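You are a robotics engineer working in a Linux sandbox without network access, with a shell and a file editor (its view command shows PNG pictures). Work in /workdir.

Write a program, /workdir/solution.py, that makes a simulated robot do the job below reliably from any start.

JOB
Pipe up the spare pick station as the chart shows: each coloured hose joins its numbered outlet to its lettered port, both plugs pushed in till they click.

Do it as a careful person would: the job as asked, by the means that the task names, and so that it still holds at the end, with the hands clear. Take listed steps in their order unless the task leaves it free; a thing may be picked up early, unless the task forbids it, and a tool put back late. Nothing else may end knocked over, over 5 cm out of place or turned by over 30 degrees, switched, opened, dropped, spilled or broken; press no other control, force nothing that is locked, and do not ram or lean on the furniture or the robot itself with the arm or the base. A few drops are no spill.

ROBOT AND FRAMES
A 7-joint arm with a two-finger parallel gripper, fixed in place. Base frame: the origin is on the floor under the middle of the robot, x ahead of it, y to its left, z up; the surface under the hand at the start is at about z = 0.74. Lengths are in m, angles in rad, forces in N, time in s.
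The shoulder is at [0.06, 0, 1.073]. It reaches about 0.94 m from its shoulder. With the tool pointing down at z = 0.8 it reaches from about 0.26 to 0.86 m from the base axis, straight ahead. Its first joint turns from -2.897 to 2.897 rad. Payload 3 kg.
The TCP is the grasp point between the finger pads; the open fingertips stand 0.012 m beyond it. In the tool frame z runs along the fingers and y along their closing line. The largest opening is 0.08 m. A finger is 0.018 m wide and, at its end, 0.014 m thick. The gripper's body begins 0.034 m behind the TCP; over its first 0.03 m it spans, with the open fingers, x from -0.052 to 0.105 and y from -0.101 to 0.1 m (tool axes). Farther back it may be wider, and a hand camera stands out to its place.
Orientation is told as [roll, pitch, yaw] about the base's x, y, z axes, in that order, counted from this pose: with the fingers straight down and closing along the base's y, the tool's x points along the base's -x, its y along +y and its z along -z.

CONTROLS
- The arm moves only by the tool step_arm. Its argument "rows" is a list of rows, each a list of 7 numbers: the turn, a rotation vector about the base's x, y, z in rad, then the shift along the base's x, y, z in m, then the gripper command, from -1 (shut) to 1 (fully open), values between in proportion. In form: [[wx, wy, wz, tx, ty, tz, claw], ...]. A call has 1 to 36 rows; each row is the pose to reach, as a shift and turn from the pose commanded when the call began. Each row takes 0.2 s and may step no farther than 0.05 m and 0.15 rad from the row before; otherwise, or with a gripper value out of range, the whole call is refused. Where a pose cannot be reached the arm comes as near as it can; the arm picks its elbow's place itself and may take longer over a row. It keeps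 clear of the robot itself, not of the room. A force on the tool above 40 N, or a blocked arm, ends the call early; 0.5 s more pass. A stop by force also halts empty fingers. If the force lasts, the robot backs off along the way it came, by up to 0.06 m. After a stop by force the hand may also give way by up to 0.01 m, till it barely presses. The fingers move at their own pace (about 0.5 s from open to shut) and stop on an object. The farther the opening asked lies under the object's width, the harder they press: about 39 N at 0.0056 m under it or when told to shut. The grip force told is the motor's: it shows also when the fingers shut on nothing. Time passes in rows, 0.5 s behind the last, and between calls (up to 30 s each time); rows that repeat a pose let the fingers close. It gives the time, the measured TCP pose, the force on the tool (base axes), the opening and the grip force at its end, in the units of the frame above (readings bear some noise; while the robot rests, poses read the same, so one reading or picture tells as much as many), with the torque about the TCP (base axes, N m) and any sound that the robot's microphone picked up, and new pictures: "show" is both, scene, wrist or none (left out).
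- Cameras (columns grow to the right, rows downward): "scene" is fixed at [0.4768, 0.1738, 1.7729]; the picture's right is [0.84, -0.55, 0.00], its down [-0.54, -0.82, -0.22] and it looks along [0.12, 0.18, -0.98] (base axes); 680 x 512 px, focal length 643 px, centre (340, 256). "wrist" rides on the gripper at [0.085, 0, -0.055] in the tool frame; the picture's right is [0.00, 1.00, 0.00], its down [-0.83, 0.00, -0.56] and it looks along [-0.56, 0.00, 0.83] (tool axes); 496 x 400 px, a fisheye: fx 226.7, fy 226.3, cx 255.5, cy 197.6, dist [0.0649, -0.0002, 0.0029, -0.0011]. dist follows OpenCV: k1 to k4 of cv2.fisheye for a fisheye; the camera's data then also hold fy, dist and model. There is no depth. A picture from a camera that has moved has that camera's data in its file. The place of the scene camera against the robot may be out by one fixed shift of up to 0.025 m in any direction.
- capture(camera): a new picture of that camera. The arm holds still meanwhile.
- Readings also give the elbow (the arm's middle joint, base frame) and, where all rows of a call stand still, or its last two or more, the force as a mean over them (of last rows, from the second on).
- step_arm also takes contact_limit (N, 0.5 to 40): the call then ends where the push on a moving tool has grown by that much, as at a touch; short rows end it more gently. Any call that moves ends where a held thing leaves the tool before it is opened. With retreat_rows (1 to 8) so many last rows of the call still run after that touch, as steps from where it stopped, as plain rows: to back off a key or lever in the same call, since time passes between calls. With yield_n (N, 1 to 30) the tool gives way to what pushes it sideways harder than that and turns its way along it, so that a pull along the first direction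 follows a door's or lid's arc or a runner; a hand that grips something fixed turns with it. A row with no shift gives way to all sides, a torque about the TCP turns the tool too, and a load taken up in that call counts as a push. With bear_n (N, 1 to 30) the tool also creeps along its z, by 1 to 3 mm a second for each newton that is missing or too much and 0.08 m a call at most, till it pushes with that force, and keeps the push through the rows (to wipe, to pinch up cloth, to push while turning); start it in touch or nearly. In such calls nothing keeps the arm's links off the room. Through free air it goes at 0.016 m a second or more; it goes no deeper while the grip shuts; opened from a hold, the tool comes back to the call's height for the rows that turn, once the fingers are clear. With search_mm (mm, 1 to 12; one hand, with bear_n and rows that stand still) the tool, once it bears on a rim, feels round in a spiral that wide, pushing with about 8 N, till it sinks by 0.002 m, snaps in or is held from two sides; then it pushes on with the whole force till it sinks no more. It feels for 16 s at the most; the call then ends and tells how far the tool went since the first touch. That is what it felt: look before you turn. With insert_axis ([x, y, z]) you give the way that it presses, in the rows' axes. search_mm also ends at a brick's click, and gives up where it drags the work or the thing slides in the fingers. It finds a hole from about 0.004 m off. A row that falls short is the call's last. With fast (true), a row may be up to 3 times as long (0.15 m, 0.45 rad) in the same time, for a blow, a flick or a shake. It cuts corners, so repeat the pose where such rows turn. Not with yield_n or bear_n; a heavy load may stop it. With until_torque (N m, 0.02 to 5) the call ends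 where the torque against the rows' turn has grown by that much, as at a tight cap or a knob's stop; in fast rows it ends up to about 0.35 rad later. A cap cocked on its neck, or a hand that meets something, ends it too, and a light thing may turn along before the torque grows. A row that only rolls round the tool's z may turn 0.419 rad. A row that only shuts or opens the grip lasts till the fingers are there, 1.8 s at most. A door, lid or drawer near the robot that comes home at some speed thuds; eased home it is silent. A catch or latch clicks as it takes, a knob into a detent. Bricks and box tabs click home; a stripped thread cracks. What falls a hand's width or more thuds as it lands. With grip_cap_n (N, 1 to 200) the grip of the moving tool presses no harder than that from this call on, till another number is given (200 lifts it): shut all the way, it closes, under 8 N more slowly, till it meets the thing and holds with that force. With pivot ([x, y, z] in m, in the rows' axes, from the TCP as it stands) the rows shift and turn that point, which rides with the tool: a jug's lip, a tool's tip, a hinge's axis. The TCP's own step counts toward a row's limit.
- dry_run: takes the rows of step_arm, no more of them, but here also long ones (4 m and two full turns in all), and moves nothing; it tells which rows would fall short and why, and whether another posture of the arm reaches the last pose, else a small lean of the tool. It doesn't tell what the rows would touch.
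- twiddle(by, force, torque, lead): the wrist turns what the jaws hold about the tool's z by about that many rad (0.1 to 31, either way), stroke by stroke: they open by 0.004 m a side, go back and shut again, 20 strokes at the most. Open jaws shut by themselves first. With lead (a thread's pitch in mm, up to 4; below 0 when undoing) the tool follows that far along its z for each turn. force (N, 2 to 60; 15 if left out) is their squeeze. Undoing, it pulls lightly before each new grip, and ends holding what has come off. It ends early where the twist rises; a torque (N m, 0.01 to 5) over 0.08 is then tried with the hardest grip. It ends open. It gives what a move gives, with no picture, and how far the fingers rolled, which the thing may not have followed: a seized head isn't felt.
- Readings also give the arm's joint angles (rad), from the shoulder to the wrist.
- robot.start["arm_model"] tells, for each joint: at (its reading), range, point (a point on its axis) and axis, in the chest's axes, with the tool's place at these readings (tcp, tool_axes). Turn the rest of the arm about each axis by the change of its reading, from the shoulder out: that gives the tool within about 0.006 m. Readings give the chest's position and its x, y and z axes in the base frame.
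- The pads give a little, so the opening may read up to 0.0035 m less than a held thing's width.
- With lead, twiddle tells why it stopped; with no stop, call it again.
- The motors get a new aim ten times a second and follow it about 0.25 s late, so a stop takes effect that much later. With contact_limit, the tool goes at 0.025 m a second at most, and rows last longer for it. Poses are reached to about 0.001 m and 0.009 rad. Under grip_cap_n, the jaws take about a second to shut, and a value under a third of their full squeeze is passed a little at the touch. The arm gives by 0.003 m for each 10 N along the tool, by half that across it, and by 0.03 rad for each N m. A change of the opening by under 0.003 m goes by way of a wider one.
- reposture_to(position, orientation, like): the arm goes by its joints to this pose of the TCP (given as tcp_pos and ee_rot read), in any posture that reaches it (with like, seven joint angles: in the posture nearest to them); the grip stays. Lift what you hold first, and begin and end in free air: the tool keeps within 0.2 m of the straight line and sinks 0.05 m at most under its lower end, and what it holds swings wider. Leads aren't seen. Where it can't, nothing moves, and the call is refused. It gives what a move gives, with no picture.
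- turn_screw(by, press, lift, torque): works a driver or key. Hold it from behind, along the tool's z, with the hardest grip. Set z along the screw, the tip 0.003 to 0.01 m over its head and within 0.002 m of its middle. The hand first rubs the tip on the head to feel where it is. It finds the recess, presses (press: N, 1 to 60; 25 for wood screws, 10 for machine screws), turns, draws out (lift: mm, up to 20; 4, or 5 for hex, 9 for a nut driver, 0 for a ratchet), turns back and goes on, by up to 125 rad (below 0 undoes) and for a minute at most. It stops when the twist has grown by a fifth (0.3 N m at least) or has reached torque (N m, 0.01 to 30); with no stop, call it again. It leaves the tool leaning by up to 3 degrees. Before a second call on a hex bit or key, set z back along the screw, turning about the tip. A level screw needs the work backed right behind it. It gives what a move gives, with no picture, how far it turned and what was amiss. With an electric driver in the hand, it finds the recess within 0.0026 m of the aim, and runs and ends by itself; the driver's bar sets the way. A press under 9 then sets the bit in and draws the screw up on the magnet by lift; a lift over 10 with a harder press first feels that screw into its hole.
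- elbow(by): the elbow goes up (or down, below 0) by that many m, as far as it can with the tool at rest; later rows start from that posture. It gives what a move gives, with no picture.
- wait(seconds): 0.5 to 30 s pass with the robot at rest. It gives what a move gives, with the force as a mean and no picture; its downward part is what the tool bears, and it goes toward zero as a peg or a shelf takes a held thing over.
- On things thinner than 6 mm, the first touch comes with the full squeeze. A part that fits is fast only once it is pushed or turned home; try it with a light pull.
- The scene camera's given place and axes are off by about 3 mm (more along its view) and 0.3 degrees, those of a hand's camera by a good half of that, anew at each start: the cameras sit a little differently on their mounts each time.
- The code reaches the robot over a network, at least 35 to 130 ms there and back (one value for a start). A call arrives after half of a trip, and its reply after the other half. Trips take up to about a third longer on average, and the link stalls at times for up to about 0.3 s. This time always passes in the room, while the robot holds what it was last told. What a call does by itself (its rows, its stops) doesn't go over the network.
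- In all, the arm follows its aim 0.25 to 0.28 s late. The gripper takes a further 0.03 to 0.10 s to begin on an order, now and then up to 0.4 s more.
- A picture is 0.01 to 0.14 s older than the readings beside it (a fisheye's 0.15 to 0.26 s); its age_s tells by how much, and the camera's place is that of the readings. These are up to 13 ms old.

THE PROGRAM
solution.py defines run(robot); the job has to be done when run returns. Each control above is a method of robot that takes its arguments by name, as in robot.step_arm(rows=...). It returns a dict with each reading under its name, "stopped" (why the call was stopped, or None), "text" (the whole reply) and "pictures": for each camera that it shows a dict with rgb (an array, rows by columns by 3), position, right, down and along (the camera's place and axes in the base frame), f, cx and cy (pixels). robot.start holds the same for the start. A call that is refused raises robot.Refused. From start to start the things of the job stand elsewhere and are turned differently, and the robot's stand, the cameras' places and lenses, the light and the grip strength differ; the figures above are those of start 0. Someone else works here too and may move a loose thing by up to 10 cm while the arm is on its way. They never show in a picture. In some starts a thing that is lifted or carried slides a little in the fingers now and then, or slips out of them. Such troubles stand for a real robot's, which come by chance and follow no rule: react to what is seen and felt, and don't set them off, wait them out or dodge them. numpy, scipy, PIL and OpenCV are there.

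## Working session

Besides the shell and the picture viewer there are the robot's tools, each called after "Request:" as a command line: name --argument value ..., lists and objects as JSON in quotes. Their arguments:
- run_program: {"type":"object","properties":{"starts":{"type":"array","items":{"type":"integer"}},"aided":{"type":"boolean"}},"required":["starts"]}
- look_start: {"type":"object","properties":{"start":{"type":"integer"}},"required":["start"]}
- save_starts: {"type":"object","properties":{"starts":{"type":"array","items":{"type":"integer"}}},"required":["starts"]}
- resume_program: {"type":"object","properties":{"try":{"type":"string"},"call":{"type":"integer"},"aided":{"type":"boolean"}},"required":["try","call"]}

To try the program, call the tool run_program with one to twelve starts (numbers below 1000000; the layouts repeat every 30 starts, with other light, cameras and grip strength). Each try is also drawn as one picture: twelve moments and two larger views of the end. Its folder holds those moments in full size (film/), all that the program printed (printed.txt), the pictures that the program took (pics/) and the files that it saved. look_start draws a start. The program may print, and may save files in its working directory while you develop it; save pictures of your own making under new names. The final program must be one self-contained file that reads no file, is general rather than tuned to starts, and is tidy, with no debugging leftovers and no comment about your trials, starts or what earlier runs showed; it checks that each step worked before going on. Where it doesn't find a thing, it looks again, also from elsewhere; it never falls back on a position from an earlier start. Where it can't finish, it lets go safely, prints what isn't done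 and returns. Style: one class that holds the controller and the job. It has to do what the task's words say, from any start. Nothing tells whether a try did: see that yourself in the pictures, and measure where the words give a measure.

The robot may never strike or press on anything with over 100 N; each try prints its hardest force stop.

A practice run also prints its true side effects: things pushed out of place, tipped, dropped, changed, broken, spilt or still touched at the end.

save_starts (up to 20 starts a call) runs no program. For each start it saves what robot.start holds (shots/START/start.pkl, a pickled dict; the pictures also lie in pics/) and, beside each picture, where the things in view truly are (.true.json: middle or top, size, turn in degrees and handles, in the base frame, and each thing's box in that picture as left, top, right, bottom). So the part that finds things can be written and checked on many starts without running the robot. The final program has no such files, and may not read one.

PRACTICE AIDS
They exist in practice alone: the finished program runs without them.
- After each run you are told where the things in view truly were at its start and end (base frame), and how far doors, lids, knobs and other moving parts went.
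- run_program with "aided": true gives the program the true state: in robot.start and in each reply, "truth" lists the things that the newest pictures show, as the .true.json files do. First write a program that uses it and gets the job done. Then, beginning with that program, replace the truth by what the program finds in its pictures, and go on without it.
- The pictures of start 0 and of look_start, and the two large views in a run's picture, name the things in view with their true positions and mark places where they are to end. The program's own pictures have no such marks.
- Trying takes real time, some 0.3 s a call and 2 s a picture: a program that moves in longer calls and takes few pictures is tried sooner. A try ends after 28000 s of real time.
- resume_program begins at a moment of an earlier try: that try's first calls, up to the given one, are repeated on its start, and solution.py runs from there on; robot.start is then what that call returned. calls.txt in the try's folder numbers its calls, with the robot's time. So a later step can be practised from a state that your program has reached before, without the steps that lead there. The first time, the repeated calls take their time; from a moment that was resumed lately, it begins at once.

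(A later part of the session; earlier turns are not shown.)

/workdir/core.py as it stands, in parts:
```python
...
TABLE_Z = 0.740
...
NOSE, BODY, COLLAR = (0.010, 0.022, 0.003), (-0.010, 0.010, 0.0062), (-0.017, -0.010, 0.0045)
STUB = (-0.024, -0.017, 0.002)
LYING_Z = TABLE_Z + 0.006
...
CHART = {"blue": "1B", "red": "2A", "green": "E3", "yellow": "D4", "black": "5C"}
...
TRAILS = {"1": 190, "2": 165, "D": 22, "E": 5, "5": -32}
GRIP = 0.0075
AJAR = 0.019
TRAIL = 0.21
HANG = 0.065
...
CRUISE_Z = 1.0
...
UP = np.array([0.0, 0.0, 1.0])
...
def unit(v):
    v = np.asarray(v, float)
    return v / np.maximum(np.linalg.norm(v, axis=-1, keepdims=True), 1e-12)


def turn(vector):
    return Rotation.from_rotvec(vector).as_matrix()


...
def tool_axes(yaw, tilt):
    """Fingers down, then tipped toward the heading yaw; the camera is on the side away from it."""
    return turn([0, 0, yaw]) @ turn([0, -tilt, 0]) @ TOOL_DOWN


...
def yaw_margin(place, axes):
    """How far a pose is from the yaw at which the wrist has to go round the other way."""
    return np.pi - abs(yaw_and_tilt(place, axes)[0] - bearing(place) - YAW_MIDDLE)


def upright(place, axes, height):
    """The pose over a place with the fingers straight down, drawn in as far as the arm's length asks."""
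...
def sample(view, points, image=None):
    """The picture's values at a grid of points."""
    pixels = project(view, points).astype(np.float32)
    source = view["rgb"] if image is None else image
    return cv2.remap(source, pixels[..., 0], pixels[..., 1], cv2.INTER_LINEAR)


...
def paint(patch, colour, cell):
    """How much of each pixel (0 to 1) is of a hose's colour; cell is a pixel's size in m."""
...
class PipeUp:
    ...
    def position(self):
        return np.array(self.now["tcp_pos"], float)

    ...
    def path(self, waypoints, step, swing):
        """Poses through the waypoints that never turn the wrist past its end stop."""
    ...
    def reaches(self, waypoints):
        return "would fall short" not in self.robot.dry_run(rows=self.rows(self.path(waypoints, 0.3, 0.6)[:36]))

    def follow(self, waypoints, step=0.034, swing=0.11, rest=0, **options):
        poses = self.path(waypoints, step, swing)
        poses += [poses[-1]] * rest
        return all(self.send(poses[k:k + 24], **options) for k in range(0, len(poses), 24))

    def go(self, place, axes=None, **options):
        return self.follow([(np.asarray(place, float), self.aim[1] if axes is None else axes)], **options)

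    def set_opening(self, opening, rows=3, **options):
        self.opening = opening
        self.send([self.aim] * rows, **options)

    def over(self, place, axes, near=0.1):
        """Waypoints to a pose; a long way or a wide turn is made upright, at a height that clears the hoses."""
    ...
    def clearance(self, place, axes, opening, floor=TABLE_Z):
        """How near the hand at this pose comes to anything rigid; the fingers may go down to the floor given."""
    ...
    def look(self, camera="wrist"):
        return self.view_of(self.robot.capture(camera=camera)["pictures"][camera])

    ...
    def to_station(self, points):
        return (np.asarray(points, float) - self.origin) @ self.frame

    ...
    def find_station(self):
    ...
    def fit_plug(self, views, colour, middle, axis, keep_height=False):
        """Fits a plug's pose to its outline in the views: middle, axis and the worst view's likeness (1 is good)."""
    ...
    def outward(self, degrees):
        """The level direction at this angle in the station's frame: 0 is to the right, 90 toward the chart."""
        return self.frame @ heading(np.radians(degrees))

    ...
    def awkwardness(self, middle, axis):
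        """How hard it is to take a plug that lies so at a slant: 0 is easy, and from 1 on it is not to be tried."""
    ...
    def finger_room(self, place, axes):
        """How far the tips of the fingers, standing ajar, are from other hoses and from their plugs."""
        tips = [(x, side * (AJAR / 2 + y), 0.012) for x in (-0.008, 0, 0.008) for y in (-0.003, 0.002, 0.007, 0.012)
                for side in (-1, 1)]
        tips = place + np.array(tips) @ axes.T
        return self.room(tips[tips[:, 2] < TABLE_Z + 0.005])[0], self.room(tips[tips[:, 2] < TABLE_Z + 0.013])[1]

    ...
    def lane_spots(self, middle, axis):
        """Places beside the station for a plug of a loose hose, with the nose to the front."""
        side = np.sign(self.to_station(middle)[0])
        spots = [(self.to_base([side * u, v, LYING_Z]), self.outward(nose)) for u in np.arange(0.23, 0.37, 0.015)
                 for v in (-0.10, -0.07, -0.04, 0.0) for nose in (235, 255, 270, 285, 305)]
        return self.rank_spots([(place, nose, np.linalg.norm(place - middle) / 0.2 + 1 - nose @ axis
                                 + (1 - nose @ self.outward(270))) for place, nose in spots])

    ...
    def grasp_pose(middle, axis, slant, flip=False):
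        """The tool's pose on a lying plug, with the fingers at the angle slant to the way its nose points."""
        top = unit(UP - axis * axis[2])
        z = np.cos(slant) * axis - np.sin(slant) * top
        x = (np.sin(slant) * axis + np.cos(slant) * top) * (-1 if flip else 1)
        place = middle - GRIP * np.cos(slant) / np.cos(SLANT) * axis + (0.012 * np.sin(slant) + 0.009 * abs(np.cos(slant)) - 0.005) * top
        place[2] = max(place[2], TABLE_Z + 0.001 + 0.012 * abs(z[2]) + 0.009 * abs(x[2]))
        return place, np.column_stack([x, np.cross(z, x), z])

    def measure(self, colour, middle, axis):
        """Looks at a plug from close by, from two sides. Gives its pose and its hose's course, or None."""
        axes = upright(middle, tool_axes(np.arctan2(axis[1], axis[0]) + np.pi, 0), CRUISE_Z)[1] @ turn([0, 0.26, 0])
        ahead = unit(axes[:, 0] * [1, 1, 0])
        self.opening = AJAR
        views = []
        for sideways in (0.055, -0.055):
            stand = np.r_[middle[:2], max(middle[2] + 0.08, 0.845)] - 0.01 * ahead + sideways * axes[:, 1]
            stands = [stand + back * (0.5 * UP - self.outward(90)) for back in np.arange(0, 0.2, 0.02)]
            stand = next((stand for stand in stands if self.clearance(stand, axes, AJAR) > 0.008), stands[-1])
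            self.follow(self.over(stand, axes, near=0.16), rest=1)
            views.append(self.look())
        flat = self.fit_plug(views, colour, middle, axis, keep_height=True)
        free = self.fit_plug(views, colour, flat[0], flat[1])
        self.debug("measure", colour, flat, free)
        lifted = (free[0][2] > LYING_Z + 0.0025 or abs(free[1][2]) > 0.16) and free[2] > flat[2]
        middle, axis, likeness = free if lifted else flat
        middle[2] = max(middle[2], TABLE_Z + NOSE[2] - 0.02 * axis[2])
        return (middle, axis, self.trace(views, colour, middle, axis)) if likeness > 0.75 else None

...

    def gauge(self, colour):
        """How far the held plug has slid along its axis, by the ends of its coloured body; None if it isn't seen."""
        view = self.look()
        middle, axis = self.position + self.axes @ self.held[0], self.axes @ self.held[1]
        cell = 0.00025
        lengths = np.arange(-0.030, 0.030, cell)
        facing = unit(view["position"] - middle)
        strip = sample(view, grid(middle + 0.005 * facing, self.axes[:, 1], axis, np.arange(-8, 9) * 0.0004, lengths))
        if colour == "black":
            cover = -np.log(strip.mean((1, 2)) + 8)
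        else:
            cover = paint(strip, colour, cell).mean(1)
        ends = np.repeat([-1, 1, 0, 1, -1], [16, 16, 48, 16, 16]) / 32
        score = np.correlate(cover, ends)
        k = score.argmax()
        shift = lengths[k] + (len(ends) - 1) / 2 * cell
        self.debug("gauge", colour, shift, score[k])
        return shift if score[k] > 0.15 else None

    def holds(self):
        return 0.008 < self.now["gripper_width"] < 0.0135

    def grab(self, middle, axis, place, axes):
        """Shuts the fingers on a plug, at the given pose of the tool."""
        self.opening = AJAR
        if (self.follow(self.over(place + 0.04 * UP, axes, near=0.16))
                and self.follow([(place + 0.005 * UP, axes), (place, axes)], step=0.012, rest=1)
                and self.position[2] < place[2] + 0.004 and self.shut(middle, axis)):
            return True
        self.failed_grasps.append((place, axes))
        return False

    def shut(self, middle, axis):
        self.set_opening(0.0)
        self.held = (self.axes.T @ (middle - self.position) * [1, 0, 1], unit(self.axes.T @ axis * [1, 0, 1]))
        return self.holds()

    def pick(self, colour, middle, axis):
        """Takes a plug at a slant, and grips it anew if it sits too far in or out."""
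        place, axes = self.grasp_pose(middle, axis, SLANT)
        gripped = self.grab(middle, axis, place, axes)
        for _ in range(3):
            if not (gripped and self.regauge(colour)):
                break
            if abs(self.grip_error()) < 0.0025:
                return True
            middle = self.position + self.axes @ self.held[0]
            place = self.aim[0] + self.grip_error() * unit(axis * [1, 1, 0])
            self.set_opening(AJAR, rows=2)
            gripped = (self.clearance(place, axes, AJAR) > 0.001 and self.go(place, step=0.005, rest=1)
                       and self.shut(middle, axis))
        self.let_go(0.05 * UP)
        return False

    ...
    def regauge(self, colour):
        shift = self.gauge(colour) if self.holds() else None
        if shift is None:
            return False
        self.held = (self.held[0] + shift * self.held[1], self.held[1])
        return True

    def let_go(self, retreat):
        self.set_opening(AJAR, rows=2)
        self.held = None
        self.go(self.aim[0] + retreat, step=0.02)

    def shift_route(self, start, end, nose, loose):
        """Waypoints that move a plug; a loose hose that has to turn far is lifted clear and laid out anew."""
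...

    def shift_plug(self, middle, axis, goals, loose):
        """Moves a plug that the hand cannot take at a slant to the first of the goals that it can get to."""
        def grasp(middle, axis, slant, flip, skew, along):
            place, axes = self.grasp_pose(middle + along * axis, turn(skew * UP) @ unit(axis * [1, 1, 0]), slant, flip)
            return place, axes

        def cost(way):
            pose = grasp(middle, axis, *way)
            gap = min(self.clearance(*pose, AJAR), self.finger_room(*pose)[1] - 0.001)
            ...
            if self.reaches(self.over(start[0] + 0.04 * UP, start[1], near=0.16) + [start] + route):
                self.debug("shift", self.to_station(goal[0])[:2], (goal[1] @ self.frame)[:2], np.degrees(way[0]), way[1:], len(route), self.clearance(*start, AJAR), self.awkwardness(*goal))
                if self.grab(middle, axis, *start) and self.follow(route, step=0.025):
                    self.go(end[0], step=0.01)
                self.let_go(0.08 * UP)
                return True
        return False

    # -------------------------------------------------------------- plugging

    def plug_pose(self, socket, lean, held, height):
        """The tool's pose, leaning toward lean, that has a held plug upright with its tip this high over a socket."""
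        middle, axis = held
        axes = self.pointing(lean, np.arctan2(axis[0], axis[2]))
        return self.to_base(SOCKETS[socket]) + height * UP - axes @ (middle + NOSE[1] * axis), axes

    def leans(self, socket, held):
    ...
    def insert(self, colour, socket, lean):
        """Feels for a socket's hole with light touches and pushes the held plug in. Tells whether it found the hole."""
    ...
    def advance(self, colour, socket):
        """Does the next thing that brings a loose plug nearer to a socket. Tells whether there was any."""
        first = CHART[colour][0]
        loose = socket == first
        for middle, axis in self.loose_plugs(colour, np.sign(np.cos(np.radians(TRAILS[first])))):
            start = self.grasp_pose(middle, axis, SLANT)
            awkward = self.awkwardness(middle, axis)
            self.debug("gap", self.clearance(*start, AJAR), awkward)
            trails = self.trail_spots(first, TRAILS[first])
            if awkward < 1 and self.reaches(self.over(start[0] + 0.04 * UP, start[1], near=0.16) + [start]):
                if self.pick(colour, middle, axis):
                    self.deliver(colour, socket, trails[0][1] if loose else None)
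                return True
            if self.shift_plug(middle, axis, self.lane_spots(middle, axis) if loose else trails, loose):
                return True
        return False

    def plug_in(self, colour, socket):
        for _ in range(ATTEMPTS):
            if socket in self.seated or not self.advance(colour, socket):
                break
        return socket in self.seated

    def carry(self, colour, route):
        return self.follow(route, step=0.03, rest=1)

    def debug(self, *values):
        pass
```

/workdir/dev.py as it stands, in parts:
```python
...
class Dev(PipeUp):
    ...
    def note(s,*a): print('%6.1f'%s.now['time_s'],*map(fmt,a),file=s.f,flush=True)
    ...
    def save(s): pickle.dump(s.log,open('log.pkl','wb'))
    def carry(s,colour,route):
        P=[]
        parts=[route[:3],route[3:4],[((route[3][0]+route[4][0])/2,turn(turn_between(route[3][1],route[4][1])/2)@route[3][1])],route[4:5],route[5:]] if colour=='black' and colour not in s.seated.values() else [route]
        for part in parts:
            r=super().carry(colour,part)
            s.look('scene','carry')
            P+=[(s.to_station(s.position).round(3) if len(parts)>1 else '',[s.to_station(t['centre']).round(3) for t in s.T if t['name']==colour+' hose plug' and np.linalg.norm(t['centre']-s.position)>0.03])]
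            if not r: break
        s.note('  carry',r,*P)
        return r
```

View /workdir/v/b.png

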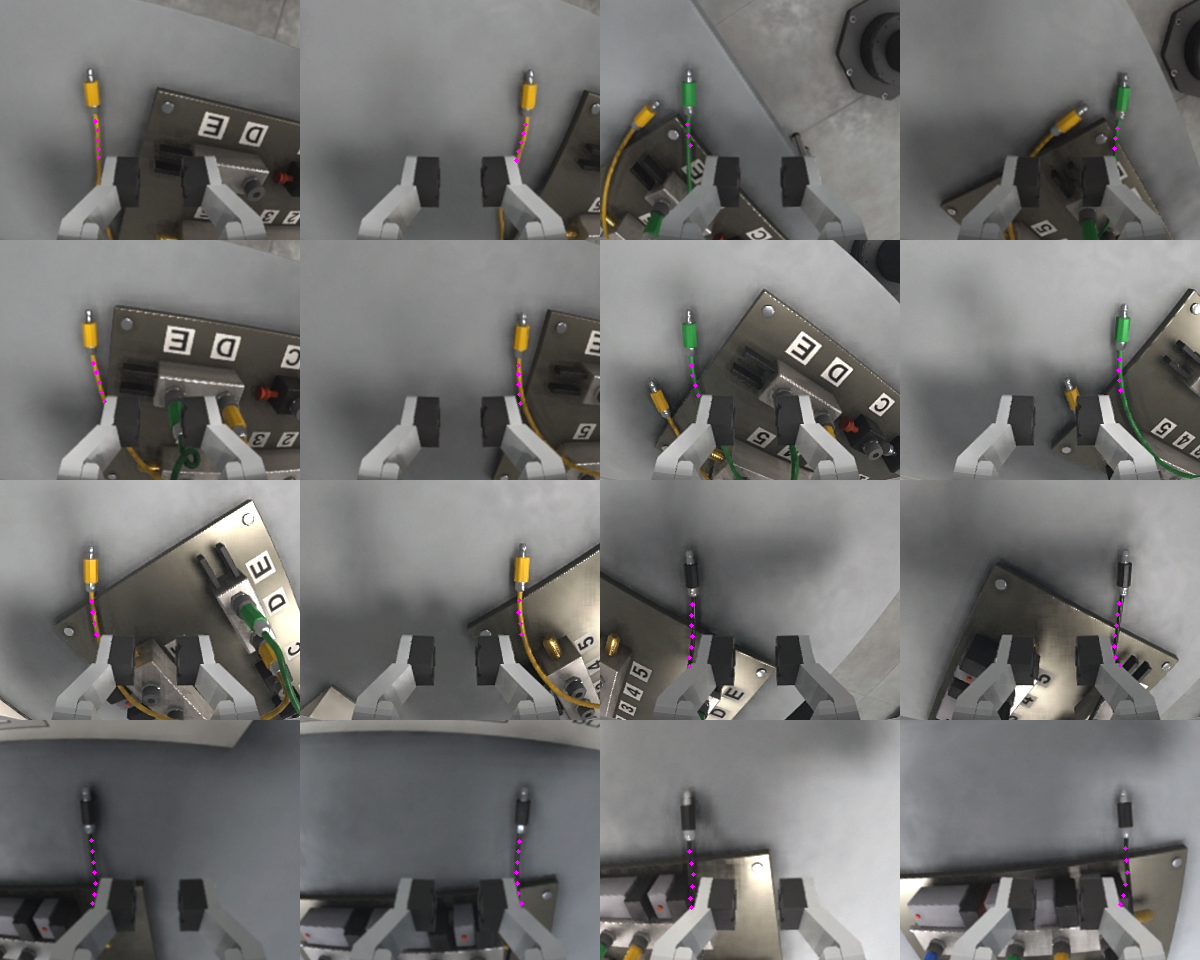

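```bash
cd /workdir; python - <<'EOF'
s=open('core.py').read()
def rep(a,b,n=1):
    global s
    assert s.count(a)>=1,a
    s=s.replace(a,b) if n==0 else s.replace(a,b,n)
i=s.index('    def measure(self'); j=s.index('    def gauge(self')
s=s[:i]+'''    def close_views(self, point, axis):
        """Two pictures from close by, to the left and to the right of something that lies along axis."""
        axes = upright(point, tool_axes(np.arctan2(axis[1], axis[0]) + np.pi, 0), CRUISE_Z)[1] @ turn([0, 0.26, 0])
        ahead = unit(axes[:, 0] * [1, 1, 0])
        self.opening = AJAR
        views = []
        for sideways in (0.055, -0.055):
            stand = np.r_[point[:2], max(point[2] + 0.08, 0.845)] - 0.01 * ahead + sideways * axes[:, 1]
            if abs(self.to_station(stand)[:2] / [0.17, 0.10]).max() < 1:
                stand[2] = max(stand[2], 0.89)
            stands = [stand + back * (0.5 * UP - self.outward(90)) for back in np.arange(0, 0.2, 0.02)]
            stand = next((stand for stand in stands if self.clearance(stand, axes, AJAR) > 0.008), stands[-1])
            self.follow(self.over(stand, axes, near=0.16), rest=1)
            views.append(self.look())
        return views

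    def measure(self, colour, middle, axis):
        """Looks at a plug from close by. Gives its pose, or None if it is not there."""
        views = self.close_views(middle, axis)
        flat = self.fit_plug(views, colour, middle, axis, keep_height=True)
        free = self.fit_plug(views, colour, flat[0], flat[1])
        self.debug("measure", colour, flat, free)
        lifted = (free[0][2] > LYING_Z + 0.0025 or abs(free[1][2]) > 0.16) and free[2] > flat[2]
        middle, axis, likeness = free if lifted else flat
        middle[2] = max(middle[2], TABLE_Z + NOSE[2] - 0.02 * axis[2])
        return (middle, axis) if likeness > 0.75 else None

    def hose_holds(self, colour, middle, axis):
        """Follows the hose behind a plug in two views, and gives places to take it by: (point, axis, offset)."""
        views = self.close_views(middle - 0.085 * unit(axis * [1, 1, 0]), axis)
        covers = [np.float32(paint(view["rgb"], colour, 0.0007)) for view in views]
        bends = 0.06 * np.array(list(itertools.product(range(-7, 8), repeat=2)))
        point, way = middle + COLLAR[0] * axis, axis
        holds = []
        for offset in COLLAR[0] - np.arange(0.01, 0.135, 0.01):
            side = unit(np.cross(UP, way))
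            ways = unit(way + bends @ [side, np.cross(way, side)])
            points = point - ways[:, None] * np.linspace(0.003, 0.018, 6)[:, None]
            points[..., 2] = np.maximum(points[..., 2], TABLE_Z + STUB[2])
            seen = np.min([sample(view, points, cover) for view, cover in zip(views, covers)], axis=0).mean(1)
            k = np.argmax(seen - 0.1 * np.linalg.norm(bends, axis=1))
            if seen[k] < 0.2:
                break
            way = unit(point - points[k, -1])
            point = point - 0.01 * way
            holds.append((point - 0.002 * UP, way, offset))
        self.debug("hose", [self.to_station(hold[0]) for hold in holds[1::3]])
        return holds

'''+s[j:]
rep("place[2] = max(place[2], TABLE_Z + 0.001 + 0.012","place[2] = max(place[2], TABLE_Z + 0.0004 + 0.012")
i=s.index('    def grab(self'); j=s.index('    def pick(self')
s=s[:i]+'''    def grab(self, place, axes, least=PLUG_WIDTHS[0]):
        """Shuts the fingers at the given pose of the tool. Tells whether they hold something of the right width."""
        self.opening = AJAR
        if (self.follow(self.over(place + 0.04 * UP, axes, near=0.16))
                and self.follow([(place + 0.005 * UP, axes), (place, axes)], step=0.012, rest=1)
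                and self.position[2] < place[2] + 0.004):
            self.set_opening(0.0)
            if least < self.now["gripper_width"] < PLUG_WIDTHS[1]:
                return True
        self.failed_grasps.append((place, axes))
        return False

'''+s[j:]
rep('''        return 0.008 < self.now["gripper_width"] < 0.0135''','''        return PLUG_WIDTHS[0] < self.now["gripper_width"] < PLUG_WIDTHS[1]''')
rep("GRIP = 0.0075\n","GRIP = 0.0075\nPLUG_WIDTHS = (0.008, 0.0135)\n")
rep('''        gripped = self.grab(middle, axis, place, axes)
        for _ in range(3):
            if not (gripped and self.regauge(colour)):
                break
''','''        gripped = self.grab(place, axes)
        for _ in range(3):
            self.held = (self.axes.T @ (middle - self.position) * [1, 0, 1], unit(self.axes.T @ axis * [1, 0, 1]))
            if not (gripped and self.regauge(colour)):
                break
''')
rep('''            gripped = (self.clearance(place, axes, AJAR) > 0.001 and self.go(place, step=0.005, rest=1)
                       and self.shut(middle, axis))
''','''            gripped = self.clearance(place, axes, AJAR) > 0.001 and self.go(place, step=0.005, rest=1)
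            if gripped:
                self.set_opening(0.0)
''')
i=s.index('    def shift_plug(self'); j=s.index('    # -------------------------------------------------------------- plugging')
s=s[:i]+'''    def shift_plug(self, holds, goals, loose):
        """Moves a plug that the hand cannot take at a slant to the first of the goals that it can get to."""
        def grasp(point, axis, slant, flip, skew):
            return self.grasp_pose(point, turn(skew * UP) @ unit(axis * [1, 1, 0]), slant, flip)

        def cost(hold, way):
            pose = grasp(*hold[:2], *way)
            gap = min(self.clearance(*pose, AJAR), self.finger_room(*pose)[1] - 0.001)
            if gap < 0.001 or yaw_margin(*pose) < 0.3:
                return np.inf
            failures = sum(np.linalg.norm(pose[0] - place) < 0.015 and np.linalg.norm(pose[1] - axes) < 0.3
                           for place, axes in self.failed_grasps)
            return (abs(way[0] - np.pi / 2) + abs(way[2]) + 15 * abs(hold[2]) + failures
                    - 100 * min(gap, 0.008) - min(yaw_margin(*pose), 1))

        ways = itertools.product(np.radians([90, 75, 105, 60, 120]), (False, True), (0, -0.25, 0.25))
        options = sorted(((cost(hold, way), hold, way) for way in ways for hold in holds), key=lambda option: option[0])
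        for _, (point, axis, offset), way in (option for option in options[:30] if option[0] < np.inf):
            start = grasp(point, axis, *way)
            by_hose = offset < COLLAR[0]
            start = start[0] + 0.003 * UP * (self.finger_room(*start)[0] < 0.001 and not by_hose), start[1]
            for middle, nose in goals[:12]:
                place, axes = grasp(middle + offset * nose, nose, *way)
                end = np.r_[place[:2], max(start[0][2], place[2]) + 0.002], axes
                route = self.shift_route(start, end, nose, loose)
                if route and self.clearance(*end, AJAR) > 0.003 and yaw_margin(*end) > 0.3:
                    break
            else:
                continue
            if self.reaches(self.over(start[0] + 0.04 * UP, start[1], near=0.16) + [start] + route):
                self.debug("shift", self.to_station(middle)[:2], (nose @ self.frame)[:2], np.degrees(way[0]), way[1:], offset, len(route), self.clearance(*start, AJAR), self.awkwardness(middle, nose))
                if self.grab(*start, least=0.0 if by_hose else PLUG_WIDTHS[0]) and self.follow(route, step=0.025):
                    self.go(end[0], step=0.01)
                self.let_go(0.08 * UP)
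                return True
        return False

'''+s[j:]
rep('''            if self.shift_plug(middle, axis, self.lane_spots(middle, axis) if loose else trails, loose):
                return True
''','''            goals = self.lane_spots(middle, axis) if loose else trails
            if (self.shift_plug([(middle + offset * axis, axis, offset) for offset in (0, -0.007, 0.007)], goals, loose)
                    or self.shift_plug(self.hose_holds(colour, middle, axis), goals, loose)):
                return True
''')
open('core.py','w').write(s)
d=open('dev.py').read()
i=d.index('    def carry(')
d=d[:i]+'''    def carry(s,colour,route):
        P=[]
        parts=[route[:4],route[4:5],route[5:]] if colour not in s.seated.values() and s.film else [route]
        for part in parts:
            r=super().carry(colour,part)
            if not s.film: return r
            s.look('scene','carry')
            P+=[[s.to_station(t['centre']).round(3) for t in s.T if t['name']==colour+' hose plug' and np.linalg.norm(t['centre']-s.position)>0.03]]
            if not r: break
        s.note('  carry',r,*P)
        return r
    film=False
'''
open('dev.py','w').write(d)
EOF
cat > solution.py <<'EOF'
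import sys; sys.path.insert(0,'/workdir')
from dev import *
def run(robot):
    a=Dev(robot)
    try: job(a,robot)
    except Exception: a.note(traceback.format_exc()[-400:])
    finally: a.save()
def job(a,robot):
    a.film=True
    a.note(a.find_station(),a.origin,a.mount_error)
    for s in "DE345C":
        col=next(c for c in CHART if s in CHART[c])
        a.note('=====',col,s)
        if not a.plug_in(col,s): break
    a.note('seated',''.join(a.seated))
    a.look('scene')
EOF
python -c "import dev"
```

```text
(no output)
```

Request:
run_program --starts '[0,8,21,26]' --aided true

```text
start 0: the program ran to its end; ended at 608 s after 505 calls; force stops 0; side effects: none; picture: runs/028_start0/film.png
truly, at the start (base frame, m): blue air hose middle [0.406, 0.483, 0.745]; blue hose plug middle [0.499, 0.589, 0.746], turned -42.0 degrees; blue hose plug middle [0.332, 0.363, 0.746], turned -29.0 degrees; red air hose middle [0.821, 0.116, 0.743]; red hose plug middle [0.902, 0.232, 0.746], turned -37.0 degrees; red hose plug middle [0.733, 0.005, 0.746], turned -37.0 degrees; green air hose middle [0.384, 0.62, 0.743]; green hose plug middle [0.488, 0.716, 0.746], turned -45.0 degrees; green hose plug middle [0.287, 0.517, 0.746], turned -45.0 degrees; yellow air hose middle [0.749, 0.232, 0.743]; yellow hose plug middle [0.816, 0.357, 0.746], turned -30.0 degrees; yellow hose plug middle [0.673, 0.112, 0.746], turned -30.0 degrees; black air hose middle [0.459, 0.516, 0.743]; black hose plug middle [0.593, 0.562, 0.746], turned -67.0 degrees; black hose plug middle [0.326, 0.466, 0.746], turned -71.0 degrees
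truly, at the end (base frame, m): blue air hose middle [0.406, 0.483, 0.745]; blue hose plug middle [0.332, 0.363, 0.746], turned -29.0 degrees; red air hose middle [0.821, 0.109, 0.743]; red hose plug middle [0.899, 0.227, 0.746], turned -37.0 degrees; red hose plug middle [0.733, -0.002, 0.746], turned -40.0 degrees; green air hose middle [0.591, 0.292, 0.841]; green hose plug middle [0.617, 0.363, 0.808], turned 13.0 degrees; green hose plug middle [0.625, 0.215, 0.803], turned 8.0 degrees; yellow air hose middle [0.621, 0.295, 0.809]; yellow hose plug middle [0.645, 0.335, 0.808], turned -83.0 degrees; yellow hose plug middle [0.595, 0.242, 0.802], turned -9.0 degrees; black air hose middle [0.459, 0.516, 0.743]; black hose plug middle [0.593, 0.562, 0.746], turned -68.0 degrees; black hose plug middle [0.326, 0.467, 0.746], turned -74.0 degrees; folded teal t-shirt middle [0.188, 0.814, 0.769], turned -44.0 degrees; folded teal t-shirt middle [0.185, 0.818, 0.788], turned -45.0 degrees

start 8: the program ran to its end; ended at 535 s after 418 calls; force stops 0; side effects: none; picture: runs/028_start8/film.png
truly, at the start (base frame, m): blue air hose middle [0.334, 0.316, 0.743]; blue hose plug middle [0.436, 0.415, 0.746], turned -44.0 degrees; blue hose plug middle [0.24, 0.211, 0.746], turned -44.0 degrees; red air hose middle [0.716, -0.065, 0.743]; red hose plug middle [0.796, 0.051, 0.746], turned -37.0 degrees; red hose plug middle [0.627, -0.176, 0.746], turned -37.0 degrees; green air hose middle [0.284, 0.419, 0.743]; green hose plug middle [0.397, 0.504, 0.746], turned -51.0 degrees; green hose plug middle [0.177, 0.326, 0.746], turned -51.0 degrees; yellow air hose middle [0.63, 0.035, 0.743]; yellow hose plug middle [0.721, 0.144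, 0.746], turned -41.0 degrees; yellow hose plug middle [0.533, -0.068, 0.746], turned -41.0 degrees; black air hose middle [0.295, 0.366, 0.743]; black hose plug middle [0.403, 0.458, 0.746], turned -47.0 degrees; black hose plug middle [0.194, 0.267, 0.746], turned -48.0 degrees
truly, at the end (base frame, m): blue air hose middle [0.334, 0.316, 0.743]; blue hose plug middle [0.24, 0.211, 0.746], turned -44.0 degrees; red air hose middle [0.716, -0.065, 0.743]; red hose plug middle [0.796, 0.051, 0.746], turned -37.0 degrees; red hose plug middle [0.627, -0.176, 0.746], turned -37.0 degrees; green air hose middle [0.485, 0.113, 0.848]; green hose plug middle [0.518, 0.037, 0.802], turned 7.0 degrees; black air hose middle [0.58, 0.06, 0.788]; black hose plug middle [0.644, -0.049, 0.746], turned -141.0 degrees; temperature logger middle [0.817, -0.194, 0.749], turned 35.0 degrees; shipping label middle [0.972, -0.145, 0.815], turned -45.0 degrees; label feeder middle [0.991, -0.127, 0.777], turned -45.0 degrees

start 21: the program ran to its end; ended at 741 s after 535 calls; force stops 1, the hardest at 40 N; side effects: none; picture: runs/028_start21/film.png
truly, at the start (base frame, m): blue air hose middle [0.396, 0.422, 0.743]; blue hose plug middle [0.498, 0.52, 0.746], turned -43.0 degrees; blue hose plug middle [0.302, 0.316, 0.746], turned -43.0 degrees; red air hose middle [0.794, 0.11, 0.743]; red hose plug middle [0.916, 0.182, 0.746], turned -62.0 degrees; red hose plug middle [0.667, 0.048, 0.746], turned -62.0 degrees; green air hose middle [0.453, 0.492, 0.744]; green hose plug middle [0.548, 0.597, 0.746], turned -41.0 degrees; green hose plug middle [0.373, 0.377, 0.746], turned -33.0 degrees; yellow air hose middle [0.688, 0.128,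 0.743]; yellow hose plug middle [0.763, 0.248, 0.746], turned -34.0 degrees; yellow hose plug middle [0.606, 0.013, 0.746], turned -34.0 degrees; black air hose middle [0.412, 0.516, 0.743]; black hose plug middle [0.512, 0.617, 0.746], turned -43.0 degrees; black hose plug middle [0.319, 0.409, 0.746], turned -43.0 degrees
truly, at the end (base frame, m): blue air hose middle [0.303, 0.41, 0.743]; blue hose plug middle [0.283, 0.276, 0.746], turned 3.0 degrees; red air hose middle [0.795, 0.11, 0.743]; red hose plug middle [0.916, 0.182, 0.746], turned -62.0 degrees; red hose plug middle [0.667, 0.048, 0.746], turned -64.0 degrees; black air hose middle [0.584, 0.147, 0.808]; black hose plug middle [0.615, 0.041, 0.746], turned -144.0 degrees; black hose plug middle [0.603, 0.235, 0.808], turned 113.0 degrees; control box middle [0.788, -0.152, 0.765], turned -48.0 degrees; temperature logger middle [0.852, -0.088, 0.749], turned 35.0 degrees

start 26: the program ran to its end; ended at 846 s after 651 calls; force stops 0; side effects: none; picture: runs/028_start26/film.png
truly, at the start (base frame, m): blue air hose middle [0.44, 0.578, 0.743]; blue hose plug middle [0.554, 0.662, 0.746], turned -52.0 degrees; blue hose plug middle [0.332, 0.487, 0.746], turned -52.0 degrees; red air hose middle [0.753, 0.16, 0.743]; red hose plug middle [0.843, 0.269, 0.746], turned -42.0 degrees; red hose plug middle [0.656, 0.057, 0.746], turned -42.0 degrees; green air hose middle [0.405, 0.651, 0.743]; green hose plug middle [0.536, 0.706, 0.746], turned -64.0 degrees; green hose plug middle [0.277, 0.592, 0.746], turned -68.0 degrees; yellow air hose middle [0.7, 0.218, 0.743]; yellow hose plug middle [0.786, 0.33, 0.746], turned -40.0 degrees; yellow hose plug middle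 [0.606, 0.112, 0.746], turned -40.0 degrees; black air hose middle [0.314, 0.571, 0.743]; black hose plug middle [0.434, 0.645, 0.746], turned -57.0 degrees; black hose plug middle [0.196, 0.492, 0.746], turned -60.0 degrees; control box middle [0.788, -0.081, 0.765], turned -48.0 degrees
truly, at the end (base frame, m): blue air hose middle [0.44, 0.578, 0.743]; blue hose plug middle [0.554, 0.662, 0.746], turned -52.0 degrees; red air hose middle [0.741, 0.169, 0.743]; red hose plug middle [0.842, 0.269, 0.746], turned -50.0 degrees; red hose plug middle [0.651, 0.06, 0.746], turned -29.0 degrees; green air hose middle [0.525, 0.288, 0.838]; green hose plug middle [0.546, 0.363, 0.808], turned 27.0 degrees; green hose plug middle [0.554, 0.214, 0.802], turned 8.0 degrees; yellow air hose middle [0.551, 0.304, 0.876]; yellow hose plug middle [0.574, 0.335, 0.808], turned -67.0 degrees; yellow hose plug middle [0.526, 0.243, 0.802], turned -3.0 degrees; black air hose middle [0.342, 0.542, 0.743]; black hose plug middle [0.224, 0.466, 0.746], turned -71.0 degrees; folded teal t-shirt middle [0.117, 0.814, 0.769], turned -44.0 degrees; folded teal t-shirt middle [0.115, 0.818, 0.788], turned -45.0 degrees; folded teal t-shirt middle [0.111, 0.814, 0.75], turned -46.0 degrees
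```

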